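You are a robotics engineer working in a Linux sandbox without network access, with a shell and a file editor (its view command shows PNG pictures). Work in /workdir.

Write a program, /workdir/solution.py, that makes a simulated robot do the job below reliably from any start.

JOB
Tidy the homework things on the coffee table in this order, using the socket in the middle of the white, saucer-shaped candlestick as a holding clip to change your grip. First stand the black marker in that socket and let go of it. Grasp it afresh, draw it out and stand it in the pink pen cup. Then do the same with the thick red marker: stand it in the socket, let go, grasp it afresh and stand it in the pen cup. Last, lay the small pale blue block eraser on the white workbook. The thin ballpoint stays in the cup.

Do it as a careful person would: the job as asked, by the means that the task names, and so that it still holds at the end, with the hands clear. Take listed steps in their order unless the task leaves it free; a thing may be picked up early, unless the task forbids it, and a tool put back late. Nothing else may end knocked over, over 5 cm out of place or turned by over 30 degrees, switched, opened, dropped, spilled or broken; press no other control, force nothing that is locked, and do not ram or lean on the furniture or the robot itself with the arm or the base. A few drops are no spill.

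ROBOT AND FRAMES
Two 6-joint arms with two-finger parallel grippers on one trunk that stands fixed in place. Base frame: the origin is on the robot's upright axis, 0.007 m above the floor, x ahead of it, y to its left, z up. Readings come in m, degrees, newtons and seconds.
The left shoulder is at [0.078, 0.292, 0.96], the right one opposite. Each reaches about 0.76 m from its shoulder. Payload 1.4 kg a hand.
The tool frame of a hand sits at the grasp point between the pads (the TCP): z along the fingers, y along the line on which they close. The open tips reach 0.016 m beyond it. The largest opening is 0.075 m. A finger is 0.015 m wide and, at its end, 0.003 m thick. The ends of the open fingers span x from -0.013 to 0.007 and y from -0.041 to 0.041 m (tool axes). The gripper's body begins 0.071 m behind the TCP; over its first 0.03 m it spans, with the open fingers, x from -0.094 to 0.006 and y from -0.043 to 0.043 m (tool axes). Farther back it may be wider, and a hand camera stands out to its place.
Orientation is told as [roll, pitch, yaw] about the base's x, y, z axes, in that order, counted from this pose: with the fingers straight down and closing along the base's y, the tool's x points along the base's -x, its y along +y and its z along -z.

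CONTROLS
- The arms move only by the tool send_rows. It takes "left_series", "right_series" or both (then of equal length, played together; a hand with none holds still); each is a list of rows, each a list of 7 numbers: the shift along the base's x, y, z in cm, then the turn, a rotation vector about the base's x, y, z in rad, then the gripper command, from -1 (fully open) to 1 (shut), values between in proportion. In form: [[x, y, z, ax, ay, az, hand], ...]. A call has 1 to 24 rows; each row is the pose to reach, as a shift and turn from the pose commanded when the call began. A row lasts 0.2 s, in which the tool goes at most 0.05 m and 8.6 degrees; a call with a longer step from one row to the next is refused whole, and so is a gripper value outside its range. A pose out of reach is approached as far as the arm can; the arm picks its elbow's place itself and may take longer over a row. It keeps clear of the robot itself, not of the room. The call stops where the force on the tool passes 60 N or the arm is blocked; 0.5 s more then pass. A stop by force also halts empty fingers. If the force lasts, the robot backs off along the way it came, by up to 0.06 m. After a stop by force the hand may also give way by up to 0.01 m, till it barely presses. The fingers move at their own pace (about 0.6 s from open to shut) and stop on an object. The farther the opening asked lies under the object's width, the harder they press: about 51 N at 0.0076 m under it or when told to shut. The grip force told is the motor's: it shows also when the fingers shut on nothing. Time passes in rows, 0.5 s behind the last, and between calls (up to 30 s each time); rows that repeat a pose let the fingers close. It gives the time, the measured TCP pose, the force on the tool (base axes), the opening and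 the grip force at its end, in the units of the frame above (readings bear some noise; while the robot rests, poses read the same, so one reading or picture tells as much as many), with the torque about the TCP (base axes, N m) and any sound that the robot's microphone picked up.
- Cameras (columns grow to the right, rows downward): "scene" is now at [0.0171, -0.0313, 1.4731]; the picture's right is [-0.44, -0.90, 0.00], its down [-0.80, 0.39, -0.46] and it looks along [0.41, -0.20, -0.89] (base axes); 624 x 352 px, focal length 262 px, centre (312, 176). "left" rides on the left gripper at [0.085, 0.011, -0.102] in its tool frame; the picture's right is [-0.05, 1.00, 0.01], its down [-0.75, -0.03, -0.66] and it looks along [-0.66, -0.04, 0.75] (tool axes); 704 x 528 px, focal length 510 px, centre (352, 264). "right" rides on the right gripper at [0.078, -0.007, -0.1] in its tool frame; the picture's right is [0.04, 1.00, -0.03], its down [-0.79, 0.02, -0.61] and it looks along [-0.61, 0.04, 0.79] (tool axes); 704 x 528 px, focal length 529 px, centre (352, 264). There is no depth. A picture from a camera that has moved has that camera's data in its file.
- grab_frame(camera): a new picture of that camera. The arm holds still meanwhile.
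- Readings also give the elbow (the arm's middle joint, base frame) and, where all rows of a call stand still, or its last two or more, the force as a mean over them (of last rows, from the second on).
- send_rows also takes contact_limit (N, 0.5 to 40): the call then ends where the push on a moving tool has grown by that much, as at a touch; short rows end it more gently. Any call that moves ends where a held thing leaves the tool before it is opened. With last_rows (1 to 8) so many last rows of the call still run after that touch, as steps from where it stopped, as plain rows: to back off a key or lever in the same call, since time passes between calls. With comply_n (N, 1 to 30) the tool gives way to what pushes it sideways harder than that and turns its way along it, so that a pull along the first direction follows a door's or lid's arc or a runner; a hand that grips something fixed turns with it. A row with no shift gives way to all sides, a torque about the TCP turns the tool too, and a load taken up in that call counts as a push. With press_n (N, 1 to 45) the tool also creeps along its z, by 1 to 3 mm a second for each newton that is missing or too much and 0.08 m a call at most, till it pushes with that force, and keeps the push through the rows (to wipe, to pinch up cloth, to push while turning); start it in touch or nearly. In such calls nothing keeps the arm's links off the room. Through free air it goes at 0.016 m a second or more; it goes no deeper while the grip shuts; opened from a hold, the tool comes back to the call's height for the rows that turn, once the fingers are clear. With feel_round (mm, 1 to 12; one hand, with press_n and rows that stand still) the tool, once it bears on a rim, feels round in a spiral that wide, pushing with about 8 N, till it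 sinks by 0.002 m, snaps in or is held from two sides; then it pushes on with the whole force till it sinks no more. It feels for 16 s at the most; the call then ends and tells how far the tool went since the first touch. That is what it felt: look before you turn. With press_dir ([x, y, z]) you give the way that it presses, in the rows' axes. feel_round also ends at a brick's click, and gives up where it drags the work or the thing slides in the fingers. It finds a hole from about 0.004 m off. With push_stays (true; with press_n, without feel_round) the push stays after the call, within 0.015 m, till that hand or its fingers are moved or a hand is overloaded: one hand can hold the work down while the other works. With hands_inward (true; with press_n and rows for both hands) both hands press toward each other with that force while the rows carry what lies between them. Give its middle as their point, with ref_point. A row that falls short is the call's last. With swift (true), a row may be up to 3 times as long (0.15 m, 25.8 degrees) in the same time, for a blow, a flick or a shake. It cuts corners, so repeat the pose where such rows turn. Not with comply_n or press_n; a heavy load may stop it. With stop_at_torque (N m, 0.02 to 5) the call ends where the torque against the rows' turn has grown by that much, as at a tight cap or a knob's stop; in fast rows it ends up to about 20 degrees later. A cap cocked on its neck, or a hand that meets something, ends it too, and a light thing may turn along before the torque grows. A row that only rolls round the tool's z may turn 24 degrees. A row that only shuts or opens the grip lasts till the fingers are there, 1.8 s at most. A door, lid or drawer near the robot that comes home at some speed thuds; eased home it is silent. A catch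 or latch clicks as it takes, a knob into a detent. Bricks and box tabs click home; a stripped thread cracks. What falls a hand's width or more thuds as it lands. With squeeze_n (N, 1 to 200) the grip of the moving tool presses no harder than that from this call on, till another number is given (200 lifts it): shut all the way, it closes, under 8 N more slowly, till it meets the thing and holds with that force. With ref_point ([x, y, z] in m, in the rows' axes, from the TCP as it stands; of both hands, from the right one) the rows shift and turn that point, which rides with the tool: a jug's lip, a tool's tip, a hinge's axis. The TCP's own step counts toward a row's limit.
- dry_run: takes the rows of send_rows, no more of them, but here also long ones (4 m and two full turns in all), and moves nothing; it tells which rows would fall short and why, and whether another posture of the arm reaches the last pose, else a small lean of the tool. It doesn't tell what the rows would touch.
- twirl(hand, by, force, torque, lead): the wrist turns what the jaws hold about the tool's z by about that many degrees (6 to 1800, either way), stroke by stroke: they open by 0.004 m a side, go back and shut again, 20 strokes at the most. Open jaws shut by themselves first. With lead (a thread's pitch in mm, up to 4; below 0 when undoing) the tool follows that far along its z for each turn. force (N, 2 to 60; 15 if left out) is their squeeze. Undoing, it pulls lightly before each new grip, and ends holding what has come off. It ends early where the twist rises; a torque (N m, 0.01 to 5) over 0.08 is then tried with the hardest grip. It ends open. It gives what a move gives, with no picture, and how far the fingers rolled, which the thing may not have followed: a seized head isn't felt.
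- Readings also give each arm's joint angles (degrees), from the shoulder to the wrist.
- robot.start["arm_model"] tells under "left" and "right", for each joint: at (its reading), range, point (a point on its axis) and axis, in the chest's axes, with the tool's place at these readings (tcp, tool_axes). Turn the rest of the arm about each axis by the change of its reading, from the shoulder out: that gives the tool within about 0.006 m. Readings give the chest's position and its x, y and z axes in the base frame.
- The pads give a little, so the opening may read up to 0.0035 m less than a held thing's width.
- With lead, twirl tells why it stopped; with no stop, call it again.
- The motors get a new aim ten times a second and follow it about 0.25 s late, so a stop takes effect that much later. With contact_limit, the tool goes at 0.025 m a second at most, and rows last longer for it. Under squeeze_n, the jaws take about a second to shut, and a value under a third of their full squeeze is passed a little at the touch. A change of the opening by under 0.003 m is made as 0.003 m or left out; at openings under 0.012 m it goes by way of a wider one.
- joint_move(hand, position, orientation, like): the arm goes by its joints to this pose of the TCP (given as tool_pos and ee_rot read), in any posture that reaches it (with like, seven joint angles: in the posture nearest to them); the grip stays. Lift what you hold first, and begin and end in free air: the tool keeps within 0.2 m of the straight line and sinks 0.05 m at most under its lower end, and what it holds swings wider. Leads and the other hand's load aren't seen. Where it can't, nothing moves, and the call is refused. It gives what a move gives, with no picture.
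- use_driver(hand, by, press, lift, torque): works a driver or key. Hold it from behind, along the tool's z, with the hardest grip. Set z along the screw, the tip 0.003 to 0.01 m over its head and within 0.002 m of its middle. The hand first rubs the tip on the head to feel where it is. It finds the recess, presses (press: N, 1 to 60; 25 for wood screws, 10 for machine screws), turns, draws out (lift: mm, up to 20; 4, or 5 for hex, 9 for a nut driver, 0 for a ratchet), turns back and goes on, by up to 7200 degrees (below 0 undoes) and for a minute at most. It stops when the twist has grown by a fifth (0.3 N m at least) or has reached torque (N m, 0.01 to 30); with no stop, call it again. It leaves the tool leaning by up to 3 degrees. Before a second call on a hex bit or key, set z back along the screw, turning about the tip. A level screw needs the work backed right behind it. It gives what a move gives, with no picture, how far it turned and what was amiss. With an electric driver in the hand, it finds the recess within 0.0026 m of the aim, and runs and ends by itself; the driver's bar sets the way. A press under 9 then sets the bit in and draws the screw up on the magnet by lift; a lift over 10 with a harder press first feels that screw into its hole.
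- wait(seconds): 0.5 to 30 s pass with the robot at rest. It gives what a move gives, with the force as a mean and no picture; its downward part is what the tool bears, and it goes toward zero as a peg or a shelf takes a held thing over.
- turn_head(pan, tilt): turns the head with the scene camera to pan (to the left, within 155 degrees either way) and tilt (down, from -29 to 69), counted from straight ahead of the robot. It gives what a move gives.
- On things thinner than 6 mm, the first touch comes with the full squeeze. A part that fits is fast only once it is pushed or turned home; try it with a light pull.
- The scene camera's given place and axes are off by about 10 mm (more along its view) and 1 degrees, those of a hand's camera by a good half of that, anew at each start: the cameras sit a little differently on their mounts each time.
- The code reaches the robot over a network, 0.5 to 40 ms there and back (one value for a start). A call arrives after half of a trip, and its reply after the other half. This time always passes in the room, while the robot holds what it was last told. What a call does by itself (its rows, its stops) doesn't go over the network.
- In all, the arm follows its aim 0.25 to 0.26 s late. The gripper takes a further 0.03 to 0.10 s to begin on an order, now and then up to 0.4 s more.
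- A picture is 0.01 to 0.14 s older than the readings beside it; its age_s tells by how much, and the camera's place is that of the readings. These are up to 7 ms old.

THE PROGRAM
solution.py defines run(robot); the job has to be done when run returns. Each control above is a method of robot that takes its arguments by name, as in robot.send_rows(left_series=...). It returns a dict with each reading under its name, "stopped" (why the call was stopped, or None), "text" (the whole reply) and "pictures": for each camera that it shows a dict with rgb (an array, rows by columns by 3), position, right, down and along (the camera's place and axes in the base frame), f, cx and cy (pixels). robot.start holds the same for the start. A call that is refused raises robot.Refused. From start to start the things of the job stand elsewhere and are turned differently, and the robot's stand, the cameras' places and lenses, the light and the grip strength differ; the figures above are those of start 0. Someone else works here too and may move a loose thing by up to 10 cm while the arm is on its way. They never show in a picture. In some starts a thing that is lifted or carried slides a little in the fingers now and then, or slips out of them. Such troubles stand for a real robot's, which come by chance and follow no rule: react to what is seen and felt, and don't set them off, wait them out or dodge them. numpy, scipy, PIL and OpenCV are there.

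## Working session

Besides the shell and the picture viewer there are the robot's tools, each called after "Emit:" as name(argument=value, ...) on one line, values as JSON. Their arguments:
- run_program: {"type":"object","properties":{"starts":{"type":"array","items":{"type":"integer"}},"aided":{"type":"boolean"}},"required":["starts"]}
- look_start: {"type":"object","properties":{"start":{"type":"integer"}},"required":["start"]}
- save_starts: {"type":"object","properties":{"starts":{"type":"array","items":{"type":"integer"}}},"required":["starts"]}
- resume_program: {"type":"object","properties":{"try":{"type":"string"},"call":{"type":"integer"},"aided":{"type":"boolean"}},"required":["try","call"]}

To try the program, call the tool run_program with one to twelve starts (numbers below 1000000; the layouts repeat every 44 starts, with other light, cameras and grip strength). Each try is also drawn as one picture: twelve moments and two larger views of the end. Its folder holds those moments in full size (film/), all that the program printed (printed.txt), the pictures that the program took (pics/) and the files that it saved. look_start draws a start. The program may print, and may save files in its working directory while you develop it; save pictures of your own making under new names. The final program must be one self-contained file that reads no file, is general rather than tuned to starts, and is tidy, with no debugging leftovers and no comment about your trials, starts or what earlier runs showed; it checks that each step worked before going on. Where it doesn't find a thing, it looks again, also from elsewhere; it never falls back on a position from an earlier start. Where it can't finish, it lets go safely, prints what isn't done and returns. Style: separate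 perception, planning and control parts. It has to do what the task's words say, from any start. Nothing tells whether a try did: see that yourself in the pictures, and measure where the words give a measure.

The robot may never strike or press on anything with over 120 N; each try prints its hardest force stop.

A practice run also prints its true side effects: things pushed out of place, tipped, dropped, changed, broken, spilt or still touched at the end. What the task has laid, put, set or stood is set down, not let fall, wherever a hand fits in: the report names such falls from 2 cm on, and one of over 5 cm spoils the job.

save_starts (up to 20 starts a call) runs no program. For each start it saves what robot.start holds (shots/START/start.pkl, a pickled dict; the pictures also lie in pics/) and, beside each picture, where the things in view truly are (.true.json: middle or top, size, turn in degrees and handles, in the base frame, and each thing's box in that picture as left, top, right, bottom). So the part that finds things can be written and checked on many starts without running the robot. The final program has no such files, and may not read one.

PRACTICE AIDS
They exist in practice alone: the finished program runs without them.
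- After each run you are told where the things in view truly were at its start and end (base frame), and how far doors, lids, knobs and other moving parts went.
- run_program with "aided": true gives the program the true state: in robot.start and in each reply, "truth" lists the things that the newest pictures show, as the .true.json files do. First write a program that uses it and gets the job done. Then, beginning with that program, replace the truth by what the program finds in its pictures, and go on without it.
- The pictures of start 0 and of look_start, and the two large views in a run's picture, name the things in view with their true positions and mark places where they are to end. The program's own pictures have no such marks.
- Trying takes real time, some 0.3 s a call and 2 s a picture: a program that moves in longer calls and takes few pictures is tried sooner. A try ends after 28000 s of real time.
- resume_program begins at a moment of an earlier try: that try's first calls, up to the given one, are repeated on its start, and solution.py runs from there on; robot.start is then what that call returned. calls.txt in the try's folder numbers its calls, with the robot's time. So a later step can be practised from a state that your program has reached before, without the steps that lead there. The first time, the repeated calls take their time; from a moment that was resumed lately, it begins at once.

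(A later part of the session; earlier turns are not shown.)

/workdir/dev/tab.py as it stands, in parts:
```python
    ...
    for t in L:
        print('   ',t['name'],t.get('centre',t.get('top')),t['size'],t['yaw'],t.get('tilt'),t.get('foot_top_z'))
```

View /workdir/dev/m0.png

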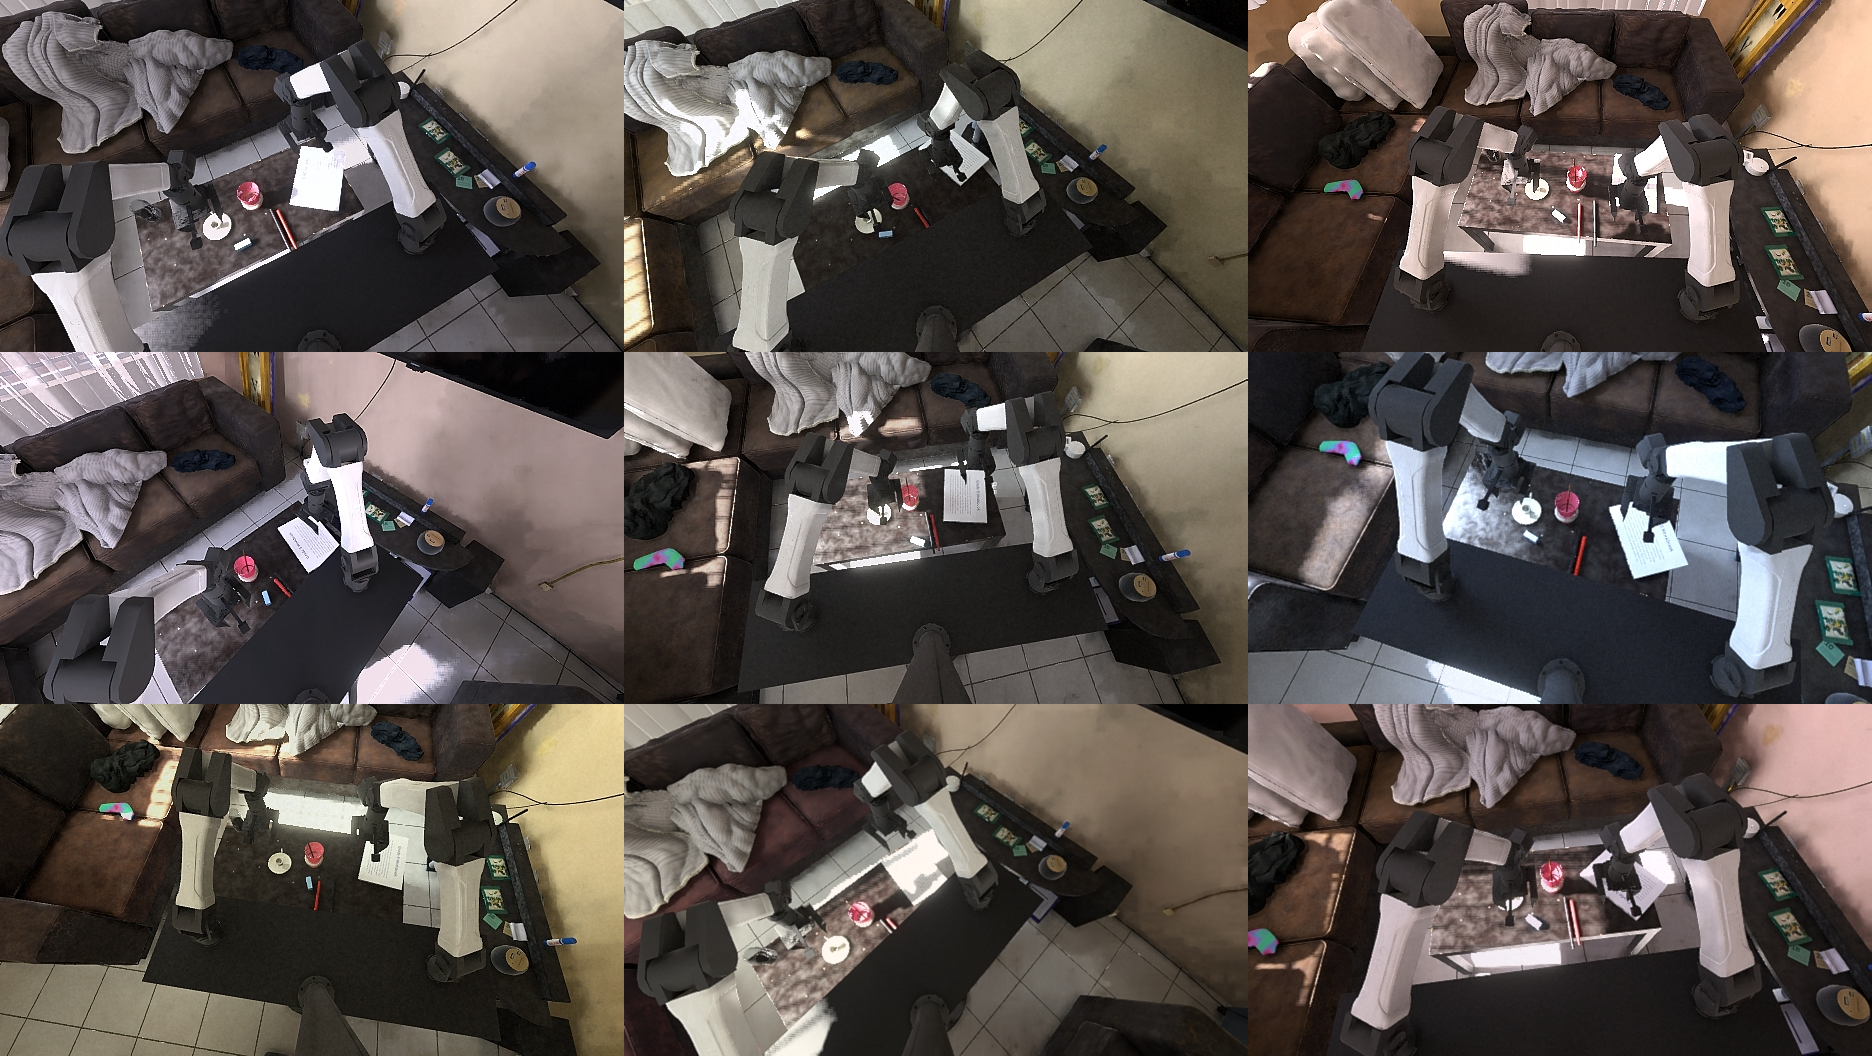

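Emit:
save_starts(starts=[20,21,22,23,24,25,26,27,28,29,30,31,32,33,34,35,36,37,38,39])

```text
shots/20: start.pkl, pics/000_scene.true.json, pics/000_right.true.json, pics/000_left.true.json
shots/21: start.pkl, pics/000_scene.true.json, pics/000_right.true.json, pics/000_left.true.json
shots/22: start.pkl, pics/000_scene.true.json, pics/000_right.true.json, pics/000_left.true.json
shots/23: start.pkl, pics/000_scene.true.json, pics/000_right.true.json, pics/000_left.true.json
shots/24: start.pkl, pics/000_scene.true.json, pics/000_right.true.json, pics/000_left.true.json
shots/25: start.pkl, pics/000_scene.true.json, pics/000_right.true.json, pics/000_left.true.json
shots/26: start.pkl, pics/000_scene.true.json, pics/000_right.true.json, pics/000_left.true.json
shots/27: start.pkl, pics/000_scene.true.json, pics/000_right.true.json, pics/000_left.true.json
shots/28: start.pkl, pics/000_scene.true.json, pics/000_right.true.json, pics/000_left.true.json
shots/29: start.pkl, pics/000_scene.true.json, pics/000_right.true.json, pics/000_left.true.json
shots/30: start.pkl, pics/000_scene.true.json, pics/000_right.true.json, pics/000_left.true.json
shots/31: start.pkl, pics/000_scene.true.json, pics/000_right.true.json, pics/000_left.true.json
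shots/32: start.pkl, pics/000_scene.true.json, pics/000_right.true.json, pics/000_left.true.json
shots/33: start.pkl, pics/000_scene.true.json, pics/000_right.true.json, pics/000_left.true.json
shots/34: start.pkl, pics/000_scene.true.json, pics/000_right.true.json, pics/000_left.true.json
shots/35: start.pkl, pics/000_scene.true.json, pics/000_right.true.json, pics/000_left.true.json
shots/36: start.pkl, pics/000_scene.true.json, pics/000_right.true.json, pics/000_left.true.json
shots/37: start.pkl, pics/000_scene.true.json, pics/000_right.true.json, pics/000_left.true.json
shots/38: start.pkl, pics/000_scene.true.json, pics/000_right.true.json, pics/000_left.true.json
shots/39: start.pkl, pics/000_scene.true.json, pics/000_right.true.json, pics/000_left.true.json
```

Emit:
save_starts(starts=[40,41,42,43,44,45,57,88,101])

```text
shots/40: start.pkl, pics/000_scene.true.json, pics/000_right.true.json, pics/000_left.true.json
shots/41: start.pkl, pics/000_scene.true.json, pics/000_right.true.json, pics/000_left.true.json
shots/42: start.pkl, pics/000_scene.true.json, pics/000_right.true.json, pics/000_left.true.json
shots/43: start.pkl, pics/000_scene.true.json, pics/000_right.true.json, pics/000_left.true.json
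shots/44: start.pkl, pics/000_scene.true.json, pics/000_right.true.json, pics/000_left.true.json
shots/45: start.pkl, pics/000_scene.true.json, pics/000_right.true.json, pics/000_left.true.json
shots/57: start.pkl, pics/000_scene.true.json, pics/000_right.true.json, pics/000_left.true.json
shots/88: start.pkl, pics/000_scene.true.json, pics/000_right.true.json, pics/000_left.true.json
shots/101: start.pkl, pics/000_scene.true.json, pics/000_right.true.json, pics/000_left.true.json
```

```bash
cd /workdir; python3 -c "
from PIL import Image
for k in range(2):
    W=Image.new('RGB',(704*3,528*2))
    for i in range(6):
        W.paste(Image.open(f'shots/{1+i+6*k}/pics/000_left.png'),(704*(i%3),528*(i//3)))
    W.save(f'dev/m{k}.png')
"
```

```text
(no output)
```

View /workdir/dev/m0.png

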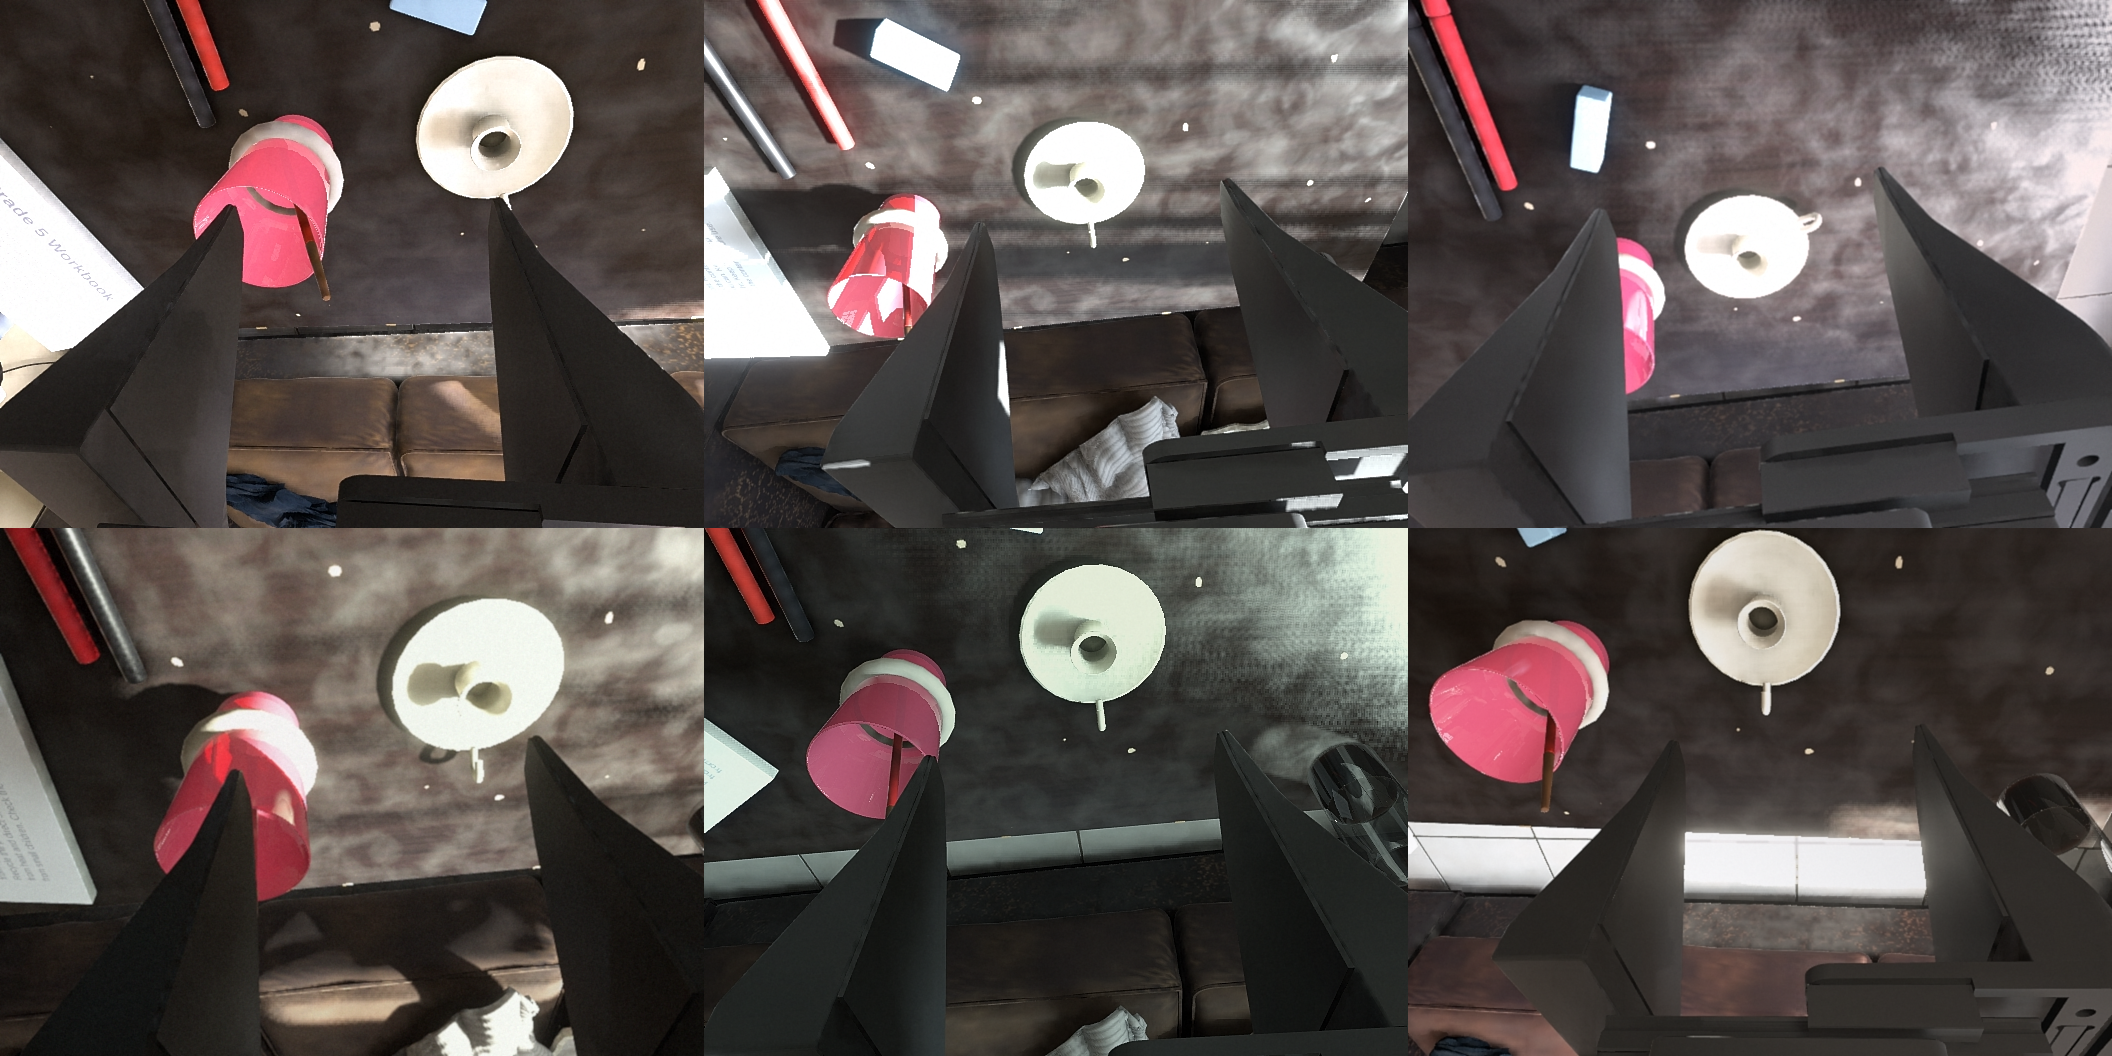

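```bash
cd /workdir; cat > dev/truth.py <<'E'
import json,os,pickle,numpy as np
def parse(L,T=None):
    T={} if T is None else T
    for t in L:
        n=t['name']
        if n=='marker': n='black' if t['size'][2]>0.2 else 'red'
        if 'top' in t: n+='_top'
        T[n]=t
    return T
def truth(s):
    T={}
    for c in ('scene','left','right'):
        parse(json.load(open(f'/workdir/shots/{s}/pics/000_{c}.true.json'))['things'],T)
    return T
def start(s): return pickle.load(open(f'/workdir/shots/{s}/start.pkl','rb'))
E
cat > dev/plot.py <<'E'
from truth import *
import cv2
S=sorted(int(x) for x in os.listdir('/workdir/shots'))
W=np.full((7*230,7*310,3),255,np.uint8)
for i,s in enumerate(S):
    T=truth(s); ox,oy=310*(i%7)+155,230*(i//7)+220
    P=lambda p:(int(ox-p[1]*230),int(oy-p[0]*230))
    def rect(t,col,th=1):
        a=np.radians(t['yaw']);u=np.array([np.cos(a),np.sin(a)]);v=np.array([-u[1],u[0]]);c=np.array(t['centre'][:2])
        cv2.polylines(W,[np.array([P(c+u*t['size'][0]/2*i+v*t['size'][1]/2*j) for i,j in((1,1),(1,-1),(-1,-1),(-1,1))])],True,col,th)
    for n,col in(('coffee table',(100,100,100)),('workbook',(0,150,0)),('eraser',(255,0,0)),('glass',(200,200,0)),('enamel candlestick',(0,150,255))):
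        if n in T: rect(T[n],col)
    for n,col in(('black',(0,0,0)),('red',(0,0,255))):
        if n in T:
            t=T[n];a=np.radians(t['yaw']+90);u=np.array([np.cos(a),np.sin(a)]);c=np.array(t['centre'][:2]);cv2.line(W,P(c-u*t['size'][2]/2),P(c+u*t['size'][2]/2),col,2)
    cv2.circle(W,P(T['pen cup']['centre']),10,(255,0,255),1)
    for y in(.3,-.3): cv2.circle(W,P((.06,y)),4,(0,0,0),-1)
    cv2.putText(W,str(s),(ox-10,oy),0,.6,(0,0,0),2)
    g=lambda n:(T[n]['centre'][:2]+[T[n]['yaw']]) if n in T else None
    print(s,'z',T['coffee table']['foot_top_z'][1],'B',g('black'),'R',g('red'),'C',g('enamel candlestick'),'cup',g('pen cup')[:2],'E',g('eraser'),T.get('eraser',{}).get('tilt'),'W',g('workbook'),set(T)-{'black','red','enamel candlestick','pen cup','eraser','workbook','coffee table','glass','ballpoint pen','white candlestick_top','pen cup_top'})
cv2.imwrite('/workdir/dev/lay.png',W)
E
cd dev; python3 plot.py
```

```text
0 z 0.414 B [0.348, -0.032, -89.0] R [0.345, -0.057, -89.0] C [0.498, 0.197, 1.0] cup [0.515, 0.023] E [0.364, 0.125, -179.0] 0 W [0.501, -0.282, -35.0] set()
1 z 0.441 B [0.292, -0.146, -84.0] R [0.277, -0.124, -84.0] C [0.428, 0.097, 16.0] cup [0.427, -0.066] E [0.321, 0.049, -20.0] 0 W [0.541, -0.413, 17.0] set()
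2 z 0.453 B [0.399, -0.133, -92.0] R [0.396, -0.063, -92.0] C [0.576, 0.14, -2.0] cup [0.582, -0.048] E [0.424, 0.029, 142.0] 0 W [0.615, -0.333, 170.0] set()
3 z 0.431 B [0.298, -0.235, -94.0] R [0.287, -0.211, -94.0] C [0.475, -0.019, 114.0] cup [0.48, -0.154] E [0.341, -0.133, -115.0] 0 W [0.402, -0.484, -14.0] set()
4 z 0.424 B [0.386, -0.055, -87.0] R [0.383, -0.079, -87.0] C [0.529, 0.179, 3.0] cup [0.545, 0.02] E [0.348, 0.008, 151.0] 0 W [0.561, -0.257, 170.0] set()
5 z 0.421 B [0.325, 0.062, -88.0] R [0.323, 0.038, -88.0] C [0.469, 0.294, 2.0] cup [0.484, 0.135] E [0.354, 0.241, -16.0] 0 W [0.49, -0.188, -149.0] set()
6 z 0.448 B [0.316, -0.034, -90.0] R [0.311, 0.036, -90.0] C [0.484, 0.246, 0.0] cup [0.506, 0.079] E [0.385, 0.084, -73.0] 0 W [0.577, -0.269, 173.0] set()
7 z 0.411 B [0.247, -0.076, -92.0] R [0.243, -0.101, -92.0] C [0.406, 0.144, -2.0] cup [0.406, -0.035] E None None W [0.424, -0.359, -8.0] set()
8 z 0.419 B [0.413, -0.077, -89.0] R [0.41, -0.102, -89.0] C [0.561, 0.151, 1.0] cup [0.577, -0.032] E [0.426, 0.057, -45.0] 0 W [0.566, -0.33, 39.0] set()
9 z 0.444 B [0.342, -0.01, -84.0] R [0.327, 0.011, -84.0] C [0.474, 0.237, 6.0] cup [0.499, 0.079] E [0.333, 0.092, -158.0] 0 W [0.562, -0.246, 161.0] set()
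10 z 0.443 B [0.419, -0.103, -97.0] R [0.41, -0.079, -97.0] C [0.603, 0.108, -7.0] cup [0.606, -0.08] E [0.398, 0.092, 129.0] 0 W [0.566, -0.342, -177.0] set()
11 z 0.449 B [0.287, 0.138, -86.0] R [0.273, 0.16, -86.0] C [0.428, 0.382, 4.0] cup [0.448, 0.223] E [0.35, 0.259, 112.0] 0 W [0.47, -0.067, -172.0] set()
12 z 0.423 B [0.332, -0.032, -84.0] R [0.331, -0.056, -84.0] C [0.463, 0.211, 6.0] cup [0.474, 0.036] E [0.27, 0.144, 57.0] 0 W [0.587, -0.269, -15.0] set()
13 z 0.441 B [0.562, 0.018, 87.0] R [0.563, -0.052, 87.0] C [0.372, -0.24, -132.0] cup [0.391, -0.08] E [0.574, -0.199, 5.0] 0 W [0.381, 0.268, 6.0] set()
14 z 0.438 B [0.373, -0.021, -96.0] R [0.363, 0.002, -96.0] C [0.552, 0.191, -6.0] cup [0.544, 0.016] E [0.418, 0.163, -81.0] 0 W [0.601, -0.212, 94.0] set()
15 z 0.424 B [0.317, 0.121, -95.0] R [0.311, 0.096, -95.0] C [0.487, 0.332, -5.0] cup [0.482, 0.172] E [0.315, 0.303, 179.0] 0 W [0.532, -0.05, -89.0] set()
16 z 0.418 B [0.417, -0.069, -90.0] R [0.413, -0.093, -90.0] C [0.574, 0.157, 0.0] cup [0.577, -0.016] E [0.407, 0.115, 87.0] 0 W [0.614, -0.288, -171.0] set()
17 z 0.425 B [0.271, -0.114, -94.0] R [0.266, -0.138, -94.0] C [0.44, 0.102, -4.0] cup [0.438, -0.032] E [0.29, -0.009, -13.0] 0 W [0.465, -0.359, 18.0] set()
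18 z 0.43 B [0.397, -0.055, -90.0] R [0.385, -0.032, -90.0] C [0.556, 0.175, 0.0] cup [0.549, 0.01] E [0.347, 0.036, -177.0] 0 W [0.657, -0.333, -85.0] set()
19 z 0.444 B [0.284, 0.011, -89.0] R [0.278, 0.08, -89.0] C [0.446, 0.292, 1.0] cup [0.457, 0.132] E [0.268, 0.136, -25.0] 0 W [0.406, -0.169, -159.0] set()
20 z 0.443 B [0.386, -0.045, -89.0] R [0.38, 0.023, -89.0] C [0.549, 0.235, 1.0] cup [0.564, 0.057] E [0.456, 0.136, 123.0] 0 W [0.576, -0.208, -165.0] set()
21 z 0.411 B [0.269, 0.027, -96.0] R [0.263, 0.002, -96.0] C [0.446, 0.234, -6.0] cup [0.436, 0.074] E [0.309, 0.122, -30.0] 0 W [0.383, -0.23, 80.0] set()
22 z 0.423 B [0.368, 0.014, -86.0] R [0.355, 0.035, -86.0] C [0.507, 0.255, 4.0] cup [0.542, 0.093] E [0.371, 0.205, -180.0] 0 W [0.554, -0.227, 33.0] set()
23 z 0.427 B [0.308, -0.26, -90.0] R [0.296, -0.237, -90.0] C [0.465, -0.03, 0.0] cup [0.492, -0.192] E [0.354, -0.069, -26.0] 0 W [0.431, -0.453, -173.0] set()
24 z 0.436 B [0.397, -0.081, -89.0] R [0.391, -0.012, -89.0] C [0.56, 0.2, 1.0] cup [0.576, 0.047] E [0.371, 0.138, 81.0] 0 W [0.588, -0.27, -172.0] set()
25 z 0.438 B [0.321, -0.018, -90.0] R [0.309, 0.004, -90.0] C [0.48, 0.212, 0.0] cup [0.487, 0.052] E [0.337, 0.158, 106.0] 0 W [0.495, -0.254, -97.0] set()
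26 z 0.414 B [0.378, -0.056, -93.0] R [0.373, -0.08, -93.0] C [0.543, 0.161, -3.0] cup [0.561, -0.018] E [0.333, 0.033, 154.0] 0 W [0.595, -0.336, -95.0] set()
27 z 0.441 B [0.267, -0.175, -92.0] R [0.264, -0.105, -92.0] C [0.443, 0.1, -2.0] cup [0.452, -0.08] E [0.285, 0.03, 145.0] 0 W [0.41, -0.352, -159.0] set()
28 z 0.436 B [0.385, -0.025, -90.0] R [0.373, -0.003, -90.0] C [0.544, 0.202, 0.0] cup [0.551, 0.037] E [0.351, 0.045, 18.0] 0 W [0.56, -0.25, -171.0] set()
29 z 0.445 B [0.277, -0.128, -86.0] R [0.268, -0.06, -86.0] C [0.427, 0.16, 4.0] cup [0.454, -0.026] E [0.298, -0.005, 172.0] 0 W [0.433, -0.328, 136.0] set()
30 z 0.449 B [0.303, 0.041, -95.0] R [0.304, 0.111, -95.0] C [0.496, 0.305, -5.0] cup [0.49, 0.145] E [0.322, 0.198, -143.0] 0 W [0.559, -0.122, 90.0] set()
31 z 0.428 B [0.357, -0.104, -92.0] R [0.346, -0.081, -92.0] C [0.523, 0.12, -2.0] cup [0.519, -0.05] E [0.411, 0.057, -69.0] 0 W [0.513, -0.368, 157.0] set()
32 z 0.44 B [0.537, 0.084, 94.0] R [0.551, 0.062, 94.0] C [0.395, -0.158, -176.0] cup [0.356, -0.02] E [0.566, -0.078, 132.0] 0 W [0.354, 0.33, -175.0] set()
33 z 0.444 B [0.274, -0.345, -131.0] R [0.279, -0.32, -131.0] C [0.544, -0.273, -41.0] cup [0.463, -0.411] E [0.358, -0.185, -147.0] 0 W [0.311, -0.667, -125.0] set()
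34 z 0.427 B [0.254, 0.019, -97.0] R [0.248, -0.004, -97.0] C [0.434, 0.227, -7.0] cup [0.423, 0.067] E [0.318, 0.21, 125.0] 0 W [0.496, -0.219, 70.0] set()
35 z 0.443 B [0.393, 0.025, -96.0] R [0.383, 0.049, -96.0] C [0.576, 0.237, -6.0] cup [0.58, 0.049] E [0.383, 0.206, -52.0] 0 W [0.545, -0.263, -3.0] set()
36 z 0.432 B [0.323, 0.104, -87.0] R [0.31, 0.126, -87.0] C [0.468, 0.344, 3.0] cup [0.485, 0.185] E [0.332, 0.169, 97.0] 0 W [0.554, -0.105, 4.0] set()
37 z 0.455 B [0.379, -0.081, -97.0] R [0.383, -0.011, -97.0] C [0.58, 0.177, -7.0] cup [0.574, -0.005] E [0.394, 0.125, 43.0] 0 W [0.524, -0.245, 173.0] set()
38 z 0.442 B [0.274, 0.122, -85.0] R [0.263, 0.19, -85.0] C [0.418, 0.412, 5.0] cup [0.439, 0.253] E [0.301, 0.33, 116.0] 0 W [0.553, 0.031, -76.0] set()
39 z 0.426 B [0.44, -0.066, -90.0] R [0.437, -0.09, -90.0] C [0.593, 0.162, 0.0] cup [0.602, 0.002] E [0.424, 0.009, -19.0] 0 W [0.608, -0.315, -95.0] set()
40 z 0.434 B [0.27, -0.009, -94.0] R [0.265, -0.033, -94.0] C [0.441, 0.207, -4.0] cup [0.437, 0.047] E [0.331, 0.048, -88.0] 0 W [0.398, -0.292, 1.0] set()
41 z 0.44 B [0.46, -0.065, -87.0] R [0.452, 0.003, -87.0] C [0.613, 0.22, 3.0] cup [0.624, 0.045] E [0.46, 0.078, 103.0] 0 W [0.654, -0.263, 146.0] set()
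42 z 0.439 B [0.262, -0.211, -94.0] R [0.263, -0.142, -94.0] C [0.45, 0.054, -4.0] cup [0.447, -0.109] E [0.367, -0.096, -52.0] 0 W [0.481, -0.451, -35.0] set()
43 z 0.44 B [0.302, -0.089, -88.0] R [0.294, -0.02, -88.0] C [0.46, 0.195, 2.0] cup [0.478, 0.012] E [0.294, 0.159, 58.0] 0 W [0.539, -0.294, -74.0] set()
44 z 0.414 B [0.348, -0.032, -89.0] R [0.345, -0.057, -89.0] C [0.498, 0.197, 1.0] cup [0.515, 0.023] E [0.364, 0.125, -179.0] 0 W [0.501, -0.282, -35.0] set()
45 z 0.441 B [0.292, -0.146, -84.0] R [0.277, -0.124, -84.0] C [0.428, 0.097, 16.0] cup [0.427, -0.066] E [0.321, 0.049, -20.0] 0 W [0.541, -0.413, 17.0] set()
57 z 0.441 B [0.562, 0.018, 87.0] R [0.563, -0.052, 87.0] C [0.372, -0.24, -132.0] cup [0.391, -0.08] E [0.574, -0.199, 5.0] 0 W [0.381, 0.268, 6.0] set()
88 z 0.414 B [0.348, -0.032, -89.0] R [0.345, -0.057, -89.0] C [0.498, 0.197, 1.0] cup [0.515, 0.023] E [0.364, 0.125, -179.0] 0 W [0.501, -0.282, -35.0] set()
101 z 0.441 B [0.562, 0.018, 87.0] R [0.563, -0.052, 87.0] C [0.372, -0.239, -132.0] cup [0.391, -0.08] E [0.574, -0.199, 5.0] 0 W [0.381, 0.268, 6.0] set()
```

View /workdir/dev/lay.png

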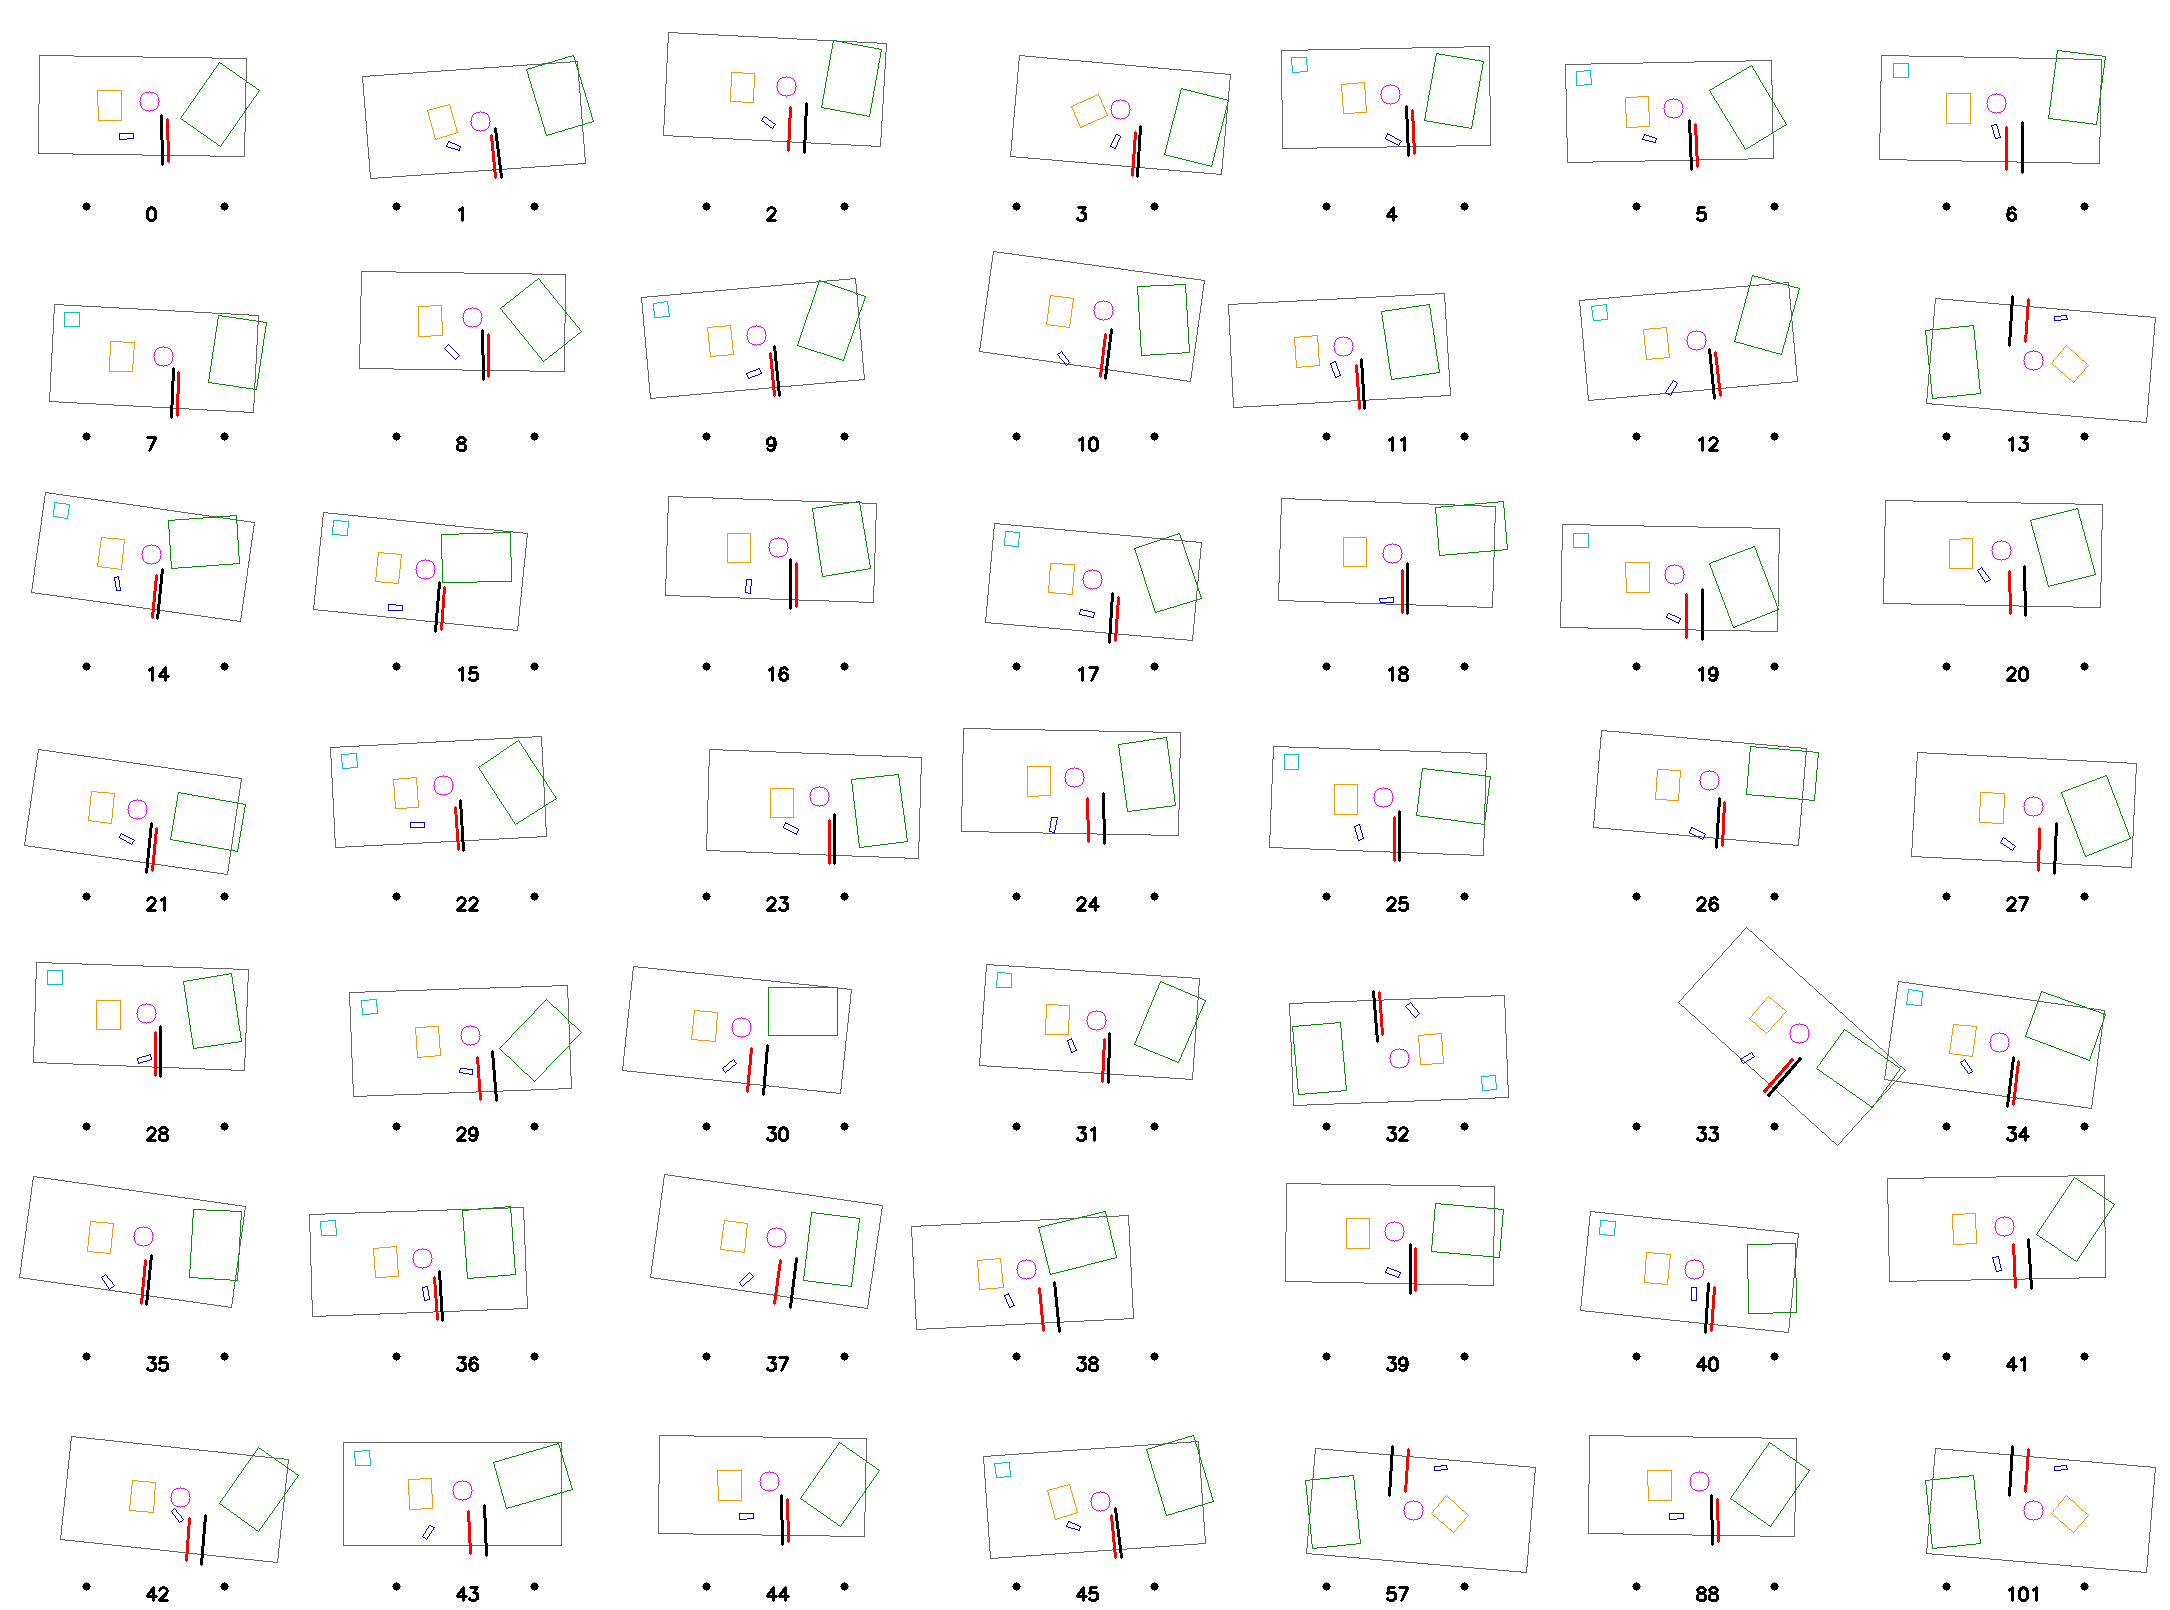

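```bash
cd /workdir/dev; cat > boxpose.py <<'E'
from truth import *
from scipy.spatial.transform import Rotation as Rot
from scipy.optimize import least_squares
import itertools
def corners(t):
    s=np.array(t['size'])/2
    C=np.array(list(itertools.product((-1,1),repeat=3)))*s
    R=Rot.from_euler('z',t['yaw'],degrees=True)*Rot.from_euler('x',t['tilt'],degrees=True)
    return R.apply(C)+t['centre']
def camR(p): return np.array([p['right'],p['down'],p['along']]).T
def solve(p,things,prior=(0.02,0.2)):
    R0=camR(p);c0=np.array(p['position']);H,W=int(p['cy']*2),int(p['cx']*2)
    th=[t for t in things if 'box' in t and 'centre' in t and t['name'] not in('ballpoint pen','coffee table') and t['tilt'] in (0,90)]
    def res(x):
        R=Rot.from_rotvec(x[3:]).as_matrix()@R0;c=c0+x[:3];r=[]
        for t in th:
            q=(corners(t)-c)@R
            if q[:,2].min()<0.03: r+= [0]*4; continue
            u=q[:,0]/q[:,2]*p['f']+p['cx'];v=q[:,1]/q[:,2]*p['f']+p['cy']
            b=t['box'];e=[u.min(),v.min(),u.max(),v.max()]
            for k in range(4):
                r.append((e[k]-b[k])*(0.5 if t['name']=='workbook' else 1) if 0<b[k]<(W,H)[k%2] else 0)
        return np.r_[r,x[:3]/prior[0],x[3:]/prior[1]]
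    s=least_squares(res,np.zeros(6),loss='soft_l1')
    r=s.fun[:-6];n=(r!=0).sum()
    return s.x,n,np.sqrt((r**2).sum()/max(n,1))
if __name__=='__main__':
  np.set_printoptions(precision=1,suppress=True,linewidth=200)
  for s in range(24):
    d=start(s)
    for c in('left','scene'):
        p=d['pictures'][c]
        x,n,e=solve(p,json.load(open(f'/workdir/shots/{s}/pics/000_{c}.true.json'))['things'])
        if c=='left':
            tcp=np.array(d['left_tool_pos']);dt=x[:3]+Rot.from_rotvec(x[3:]).apply(tcp-p['position'])-(tcp-p['position'])
            print(s,c,x[:3]*1000,np.degrees(x[3:]),'tcp',dt*1000,n,round(e,1),'f',p['f'],(p['position']-tcp)*1000,round(np.degrees(np.arcsin(p['along'][0])),1),end=' | ')
        else: print(x[:3]*1000,np.degrees(x[3:]))
E
python3 boxpose.py; pip list 2>/dev/null; which gcc g++ cc
```

```text
0 left [ 10.8 -65.6  88.9] [6.  6.8 7.5] tcp [ -1.8 -44.2  79.4] 17 24.7 f 510.1 [-85.3  10.5 100. ] 41.7 | [-5.7 -6.7 54.3] [ 0.8 -0.1  1.1]
1 left [115.3   7.6  52.6] [-3.3 18.2  1.8] tcp [81.   3.2 33.2] 20 16.5 f 443.6 [-79.2   6.2  98.3] 39.4 | [ -9.6  -8.  115.3] [0.4 2.2 2.7]
2 left [ 17.3 -12.6  85. ] [1.8 4.  1.2] tcp [10.2 -7.7 79.5] 21 25.7 f 447.1 [-80.1  10.8 102.6] 40.3 | [-11.4  -4.8  26.8] [ 1.1  0.3 -0.2]
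3 left [ 40.6 730.3  -1.3] [27.9 -5.9 13. ] tcp [ 45.3 795.7  18.1] 0 0.0 f 521.7 [-79.8  11.  102.3] 37.4 | [-14.3   8.1  94.8] [0.  1.7 0.9]
4 left [ 91.5 -30.2  62.8] [ 2.1 16.   1.6] tcp [ 60.4 -24.2  43.4] 20 30.0 f 496.0 [-84.2   7.3 101.5] 40.4 | [-4.3  4.1 28.3] [-1.5  0.7  0.7]
5 left [124.4  -1.7  78.4] [-0.7 16.  -1.4] tcp [93.5 -4.7 60.6] 23 27.1 f 520.6 [-79.1   8.1 100.1] 38.3 | [-12.1  25.4  40.2] [-0.4 -0.9 -1.4]
6 left [69.5 -9.3 60.8] [ 0.3 14.4  1.8] tcp [42.9 -6.7 43.5] 17 31.7 f 471.7 [-81.9   7.8  97.9] 40.5 | [-6.5 18.8 38.3] [-0.5  0.4 -1.3]
7 left [295.6 -28.8  35.1] [ 9.9 55.4 -2.5] tcp [179.4  -9.1  13.3] 12 48.5 f 490.6 [-78.   14.2  99.3] 40.7 | [ 23.5   1.5 115.8] [-1.2  4.4 -0.5]
8 left [ -0.9 -29.4  23.1] [ 3.6 -1.   2.5] tcp [  0.8 -19.5  24.6] 21 13.3 f 430.8 [-82.4   3.4 100.7] 34.1 | [-12.8  -5.2   4.8] [ 0.7 -0.9  1.1]
9 left [135.6 -33.2  36.2] [ 4.2 17.5  0.9] tcp [100.6 -23.5  14.4] 16 25.4 f 497.8 [-87.6   8.7 103.2] 37.7 | [15.9 21.4 61.7] [-1.9  2.3 -0.2]
10 left [ -2.7 -14.6  38.3] [4.5 3.5 1.7] tcp [-8.8 -4.5 33.6] 21 13.2 f 464.9 [-76.9   7.8  98.7] 38.1 | [-7.7  0.6  3.9] [-0.2 -0.6  0.2]
11 left [  3.3  29.7 120.2] [ 4.   3.4 -5.9] tcp [ -4.   29.6 115.1] 21 44.9 f 506.4 [-74.5  12.4  99.6] 41.8 | [-14.2   8.9  52.1] [ 1.   0.8 -4. ]
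12 left [ 78.7 -64.2  -2.5] [11.  11.1  1.9] tcp [ 57.6 -41.2 -14.3] 8 13.8 f 519.6 [-79.4   3.1 101.5] 38.1 | [ 4.2  9.  36.9] [-0.8  0.7 -0.3]
13 left [ 161.8  -27.3 -248.8] [24.3 -0.7 45.1] tcp [ 125.1   71.8 -227.6] 0 0.0 f 500.3 [-86.6   4.8 101.5] 34.0 | [-3.  -1.2 73.9] [-0.4  2.2  0.5]
14 left [156.6  29.9 227.6] [ 4.4 24.7  0.6] tcp [107.8  39.2 204.5] 14 38.0 f 493.2 [-76.1   9.6 100. ] 41.7 | [-3.7 -1.8 20.1] [-0.5 -0.8  0.5]
15 left [ 85.  -61.   85.6] [ 8.  11.9  3.1] tcp [ 61.4 -41.2  70.4] 20 15.9 f 504.9 [-88.    4.6 103.7] 39.5 | [-15.7  11.4  34.1] [-1.5  0.7 -1.7]
16 left [  1.4 -73.9  88.6] [6.  2.4 3.1] tcp [ -3.1 -58.4  85.4] 20 11.5 f 465.6 [-81.5   7.4 104.2] 42.0 | [-23.3  -5.9  27. ] [1.  1.1 2.1]
17 left [74.4 44.6 48.8] [-0.  12.5 -0.6] tcp [50.6 43.9 34.1] 17 30.7 f 446.4 [-78.7  14.3 100. ] 41.0 | [ -9.8  -3.3 114.6] [1.2 0.9 0.1]
18 left [ 13.7 -17.1  31.4] [ 4.2  1.7 -0.5] tcp [ 10.6 -10.4  28.7] 21 8.3 f 431.0 [-79.9   8.4  99.1] 34.3 | [-0.1 -1.6 18.2] [0. 1. 0.]
19 left [135.5 -40.8  77. ] [ 4.8 20.4  0.1] tcp [ 95.5 -31.2  53.9] 19 41.9 f 525.1 [-84.1   5.9  99.7] 40.5 | [ 26.6  41.7 100.3] [-1.5  4.   1. ]
20 left [337.8   0.  216.8] [ -8.6 -33.8  -4.8] tcp [377.8 -19.  278.9] 0 0.0 f 504.1 [-76.6  11.9  99.8] 34.2 | [-19.4  -3.   24.3] [-0.4 -0.5  1. ]
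21 left [-15.2 -20.4   8.3] [ 4.  -2.3  0.3] tcp [-11.2 -12.8  11.2] 8 1.2 f 509.8 [-85.   12.  101.9] 38.9 | [-9.7 -7.  14.8] [0.  0.9 0.5]
22 left [-13.3 -20.1   3.2] [ 2.1 -3.9  3.7] tcp [ -6.2 -10.8   8.9] 14 17.0 f 515.4 [-84.7  11.9 100.1] 35.6 | [-7.9 -1.2 16.8] [-1.  -0.3 -0.3]
23 left [109.3 -43.9 129.9] [ 2.  14.5  9. ] tcp [ 81.7 -29.1 112.3] 20 33.6 f 539.9 [-82.8   8.7  99.8] 40.7 | [-18.1  -3.4 108.3] [ 1.8  1.2 -1.5]which: no gcc in (/usr/local/sbin:/usr/local/bin:/usr/sbin:/usr/bin:/sbin:/bin)
which: no g++ in (/usr/local/sbin:/usr/local/bin:/usr/sbin:/usr/bin:/sbin:/bin)
which: no cc in (/usr/local/sbin:/usr/local/bin:/usr/sbin:/usr/bin:/sbin:/bin)
```

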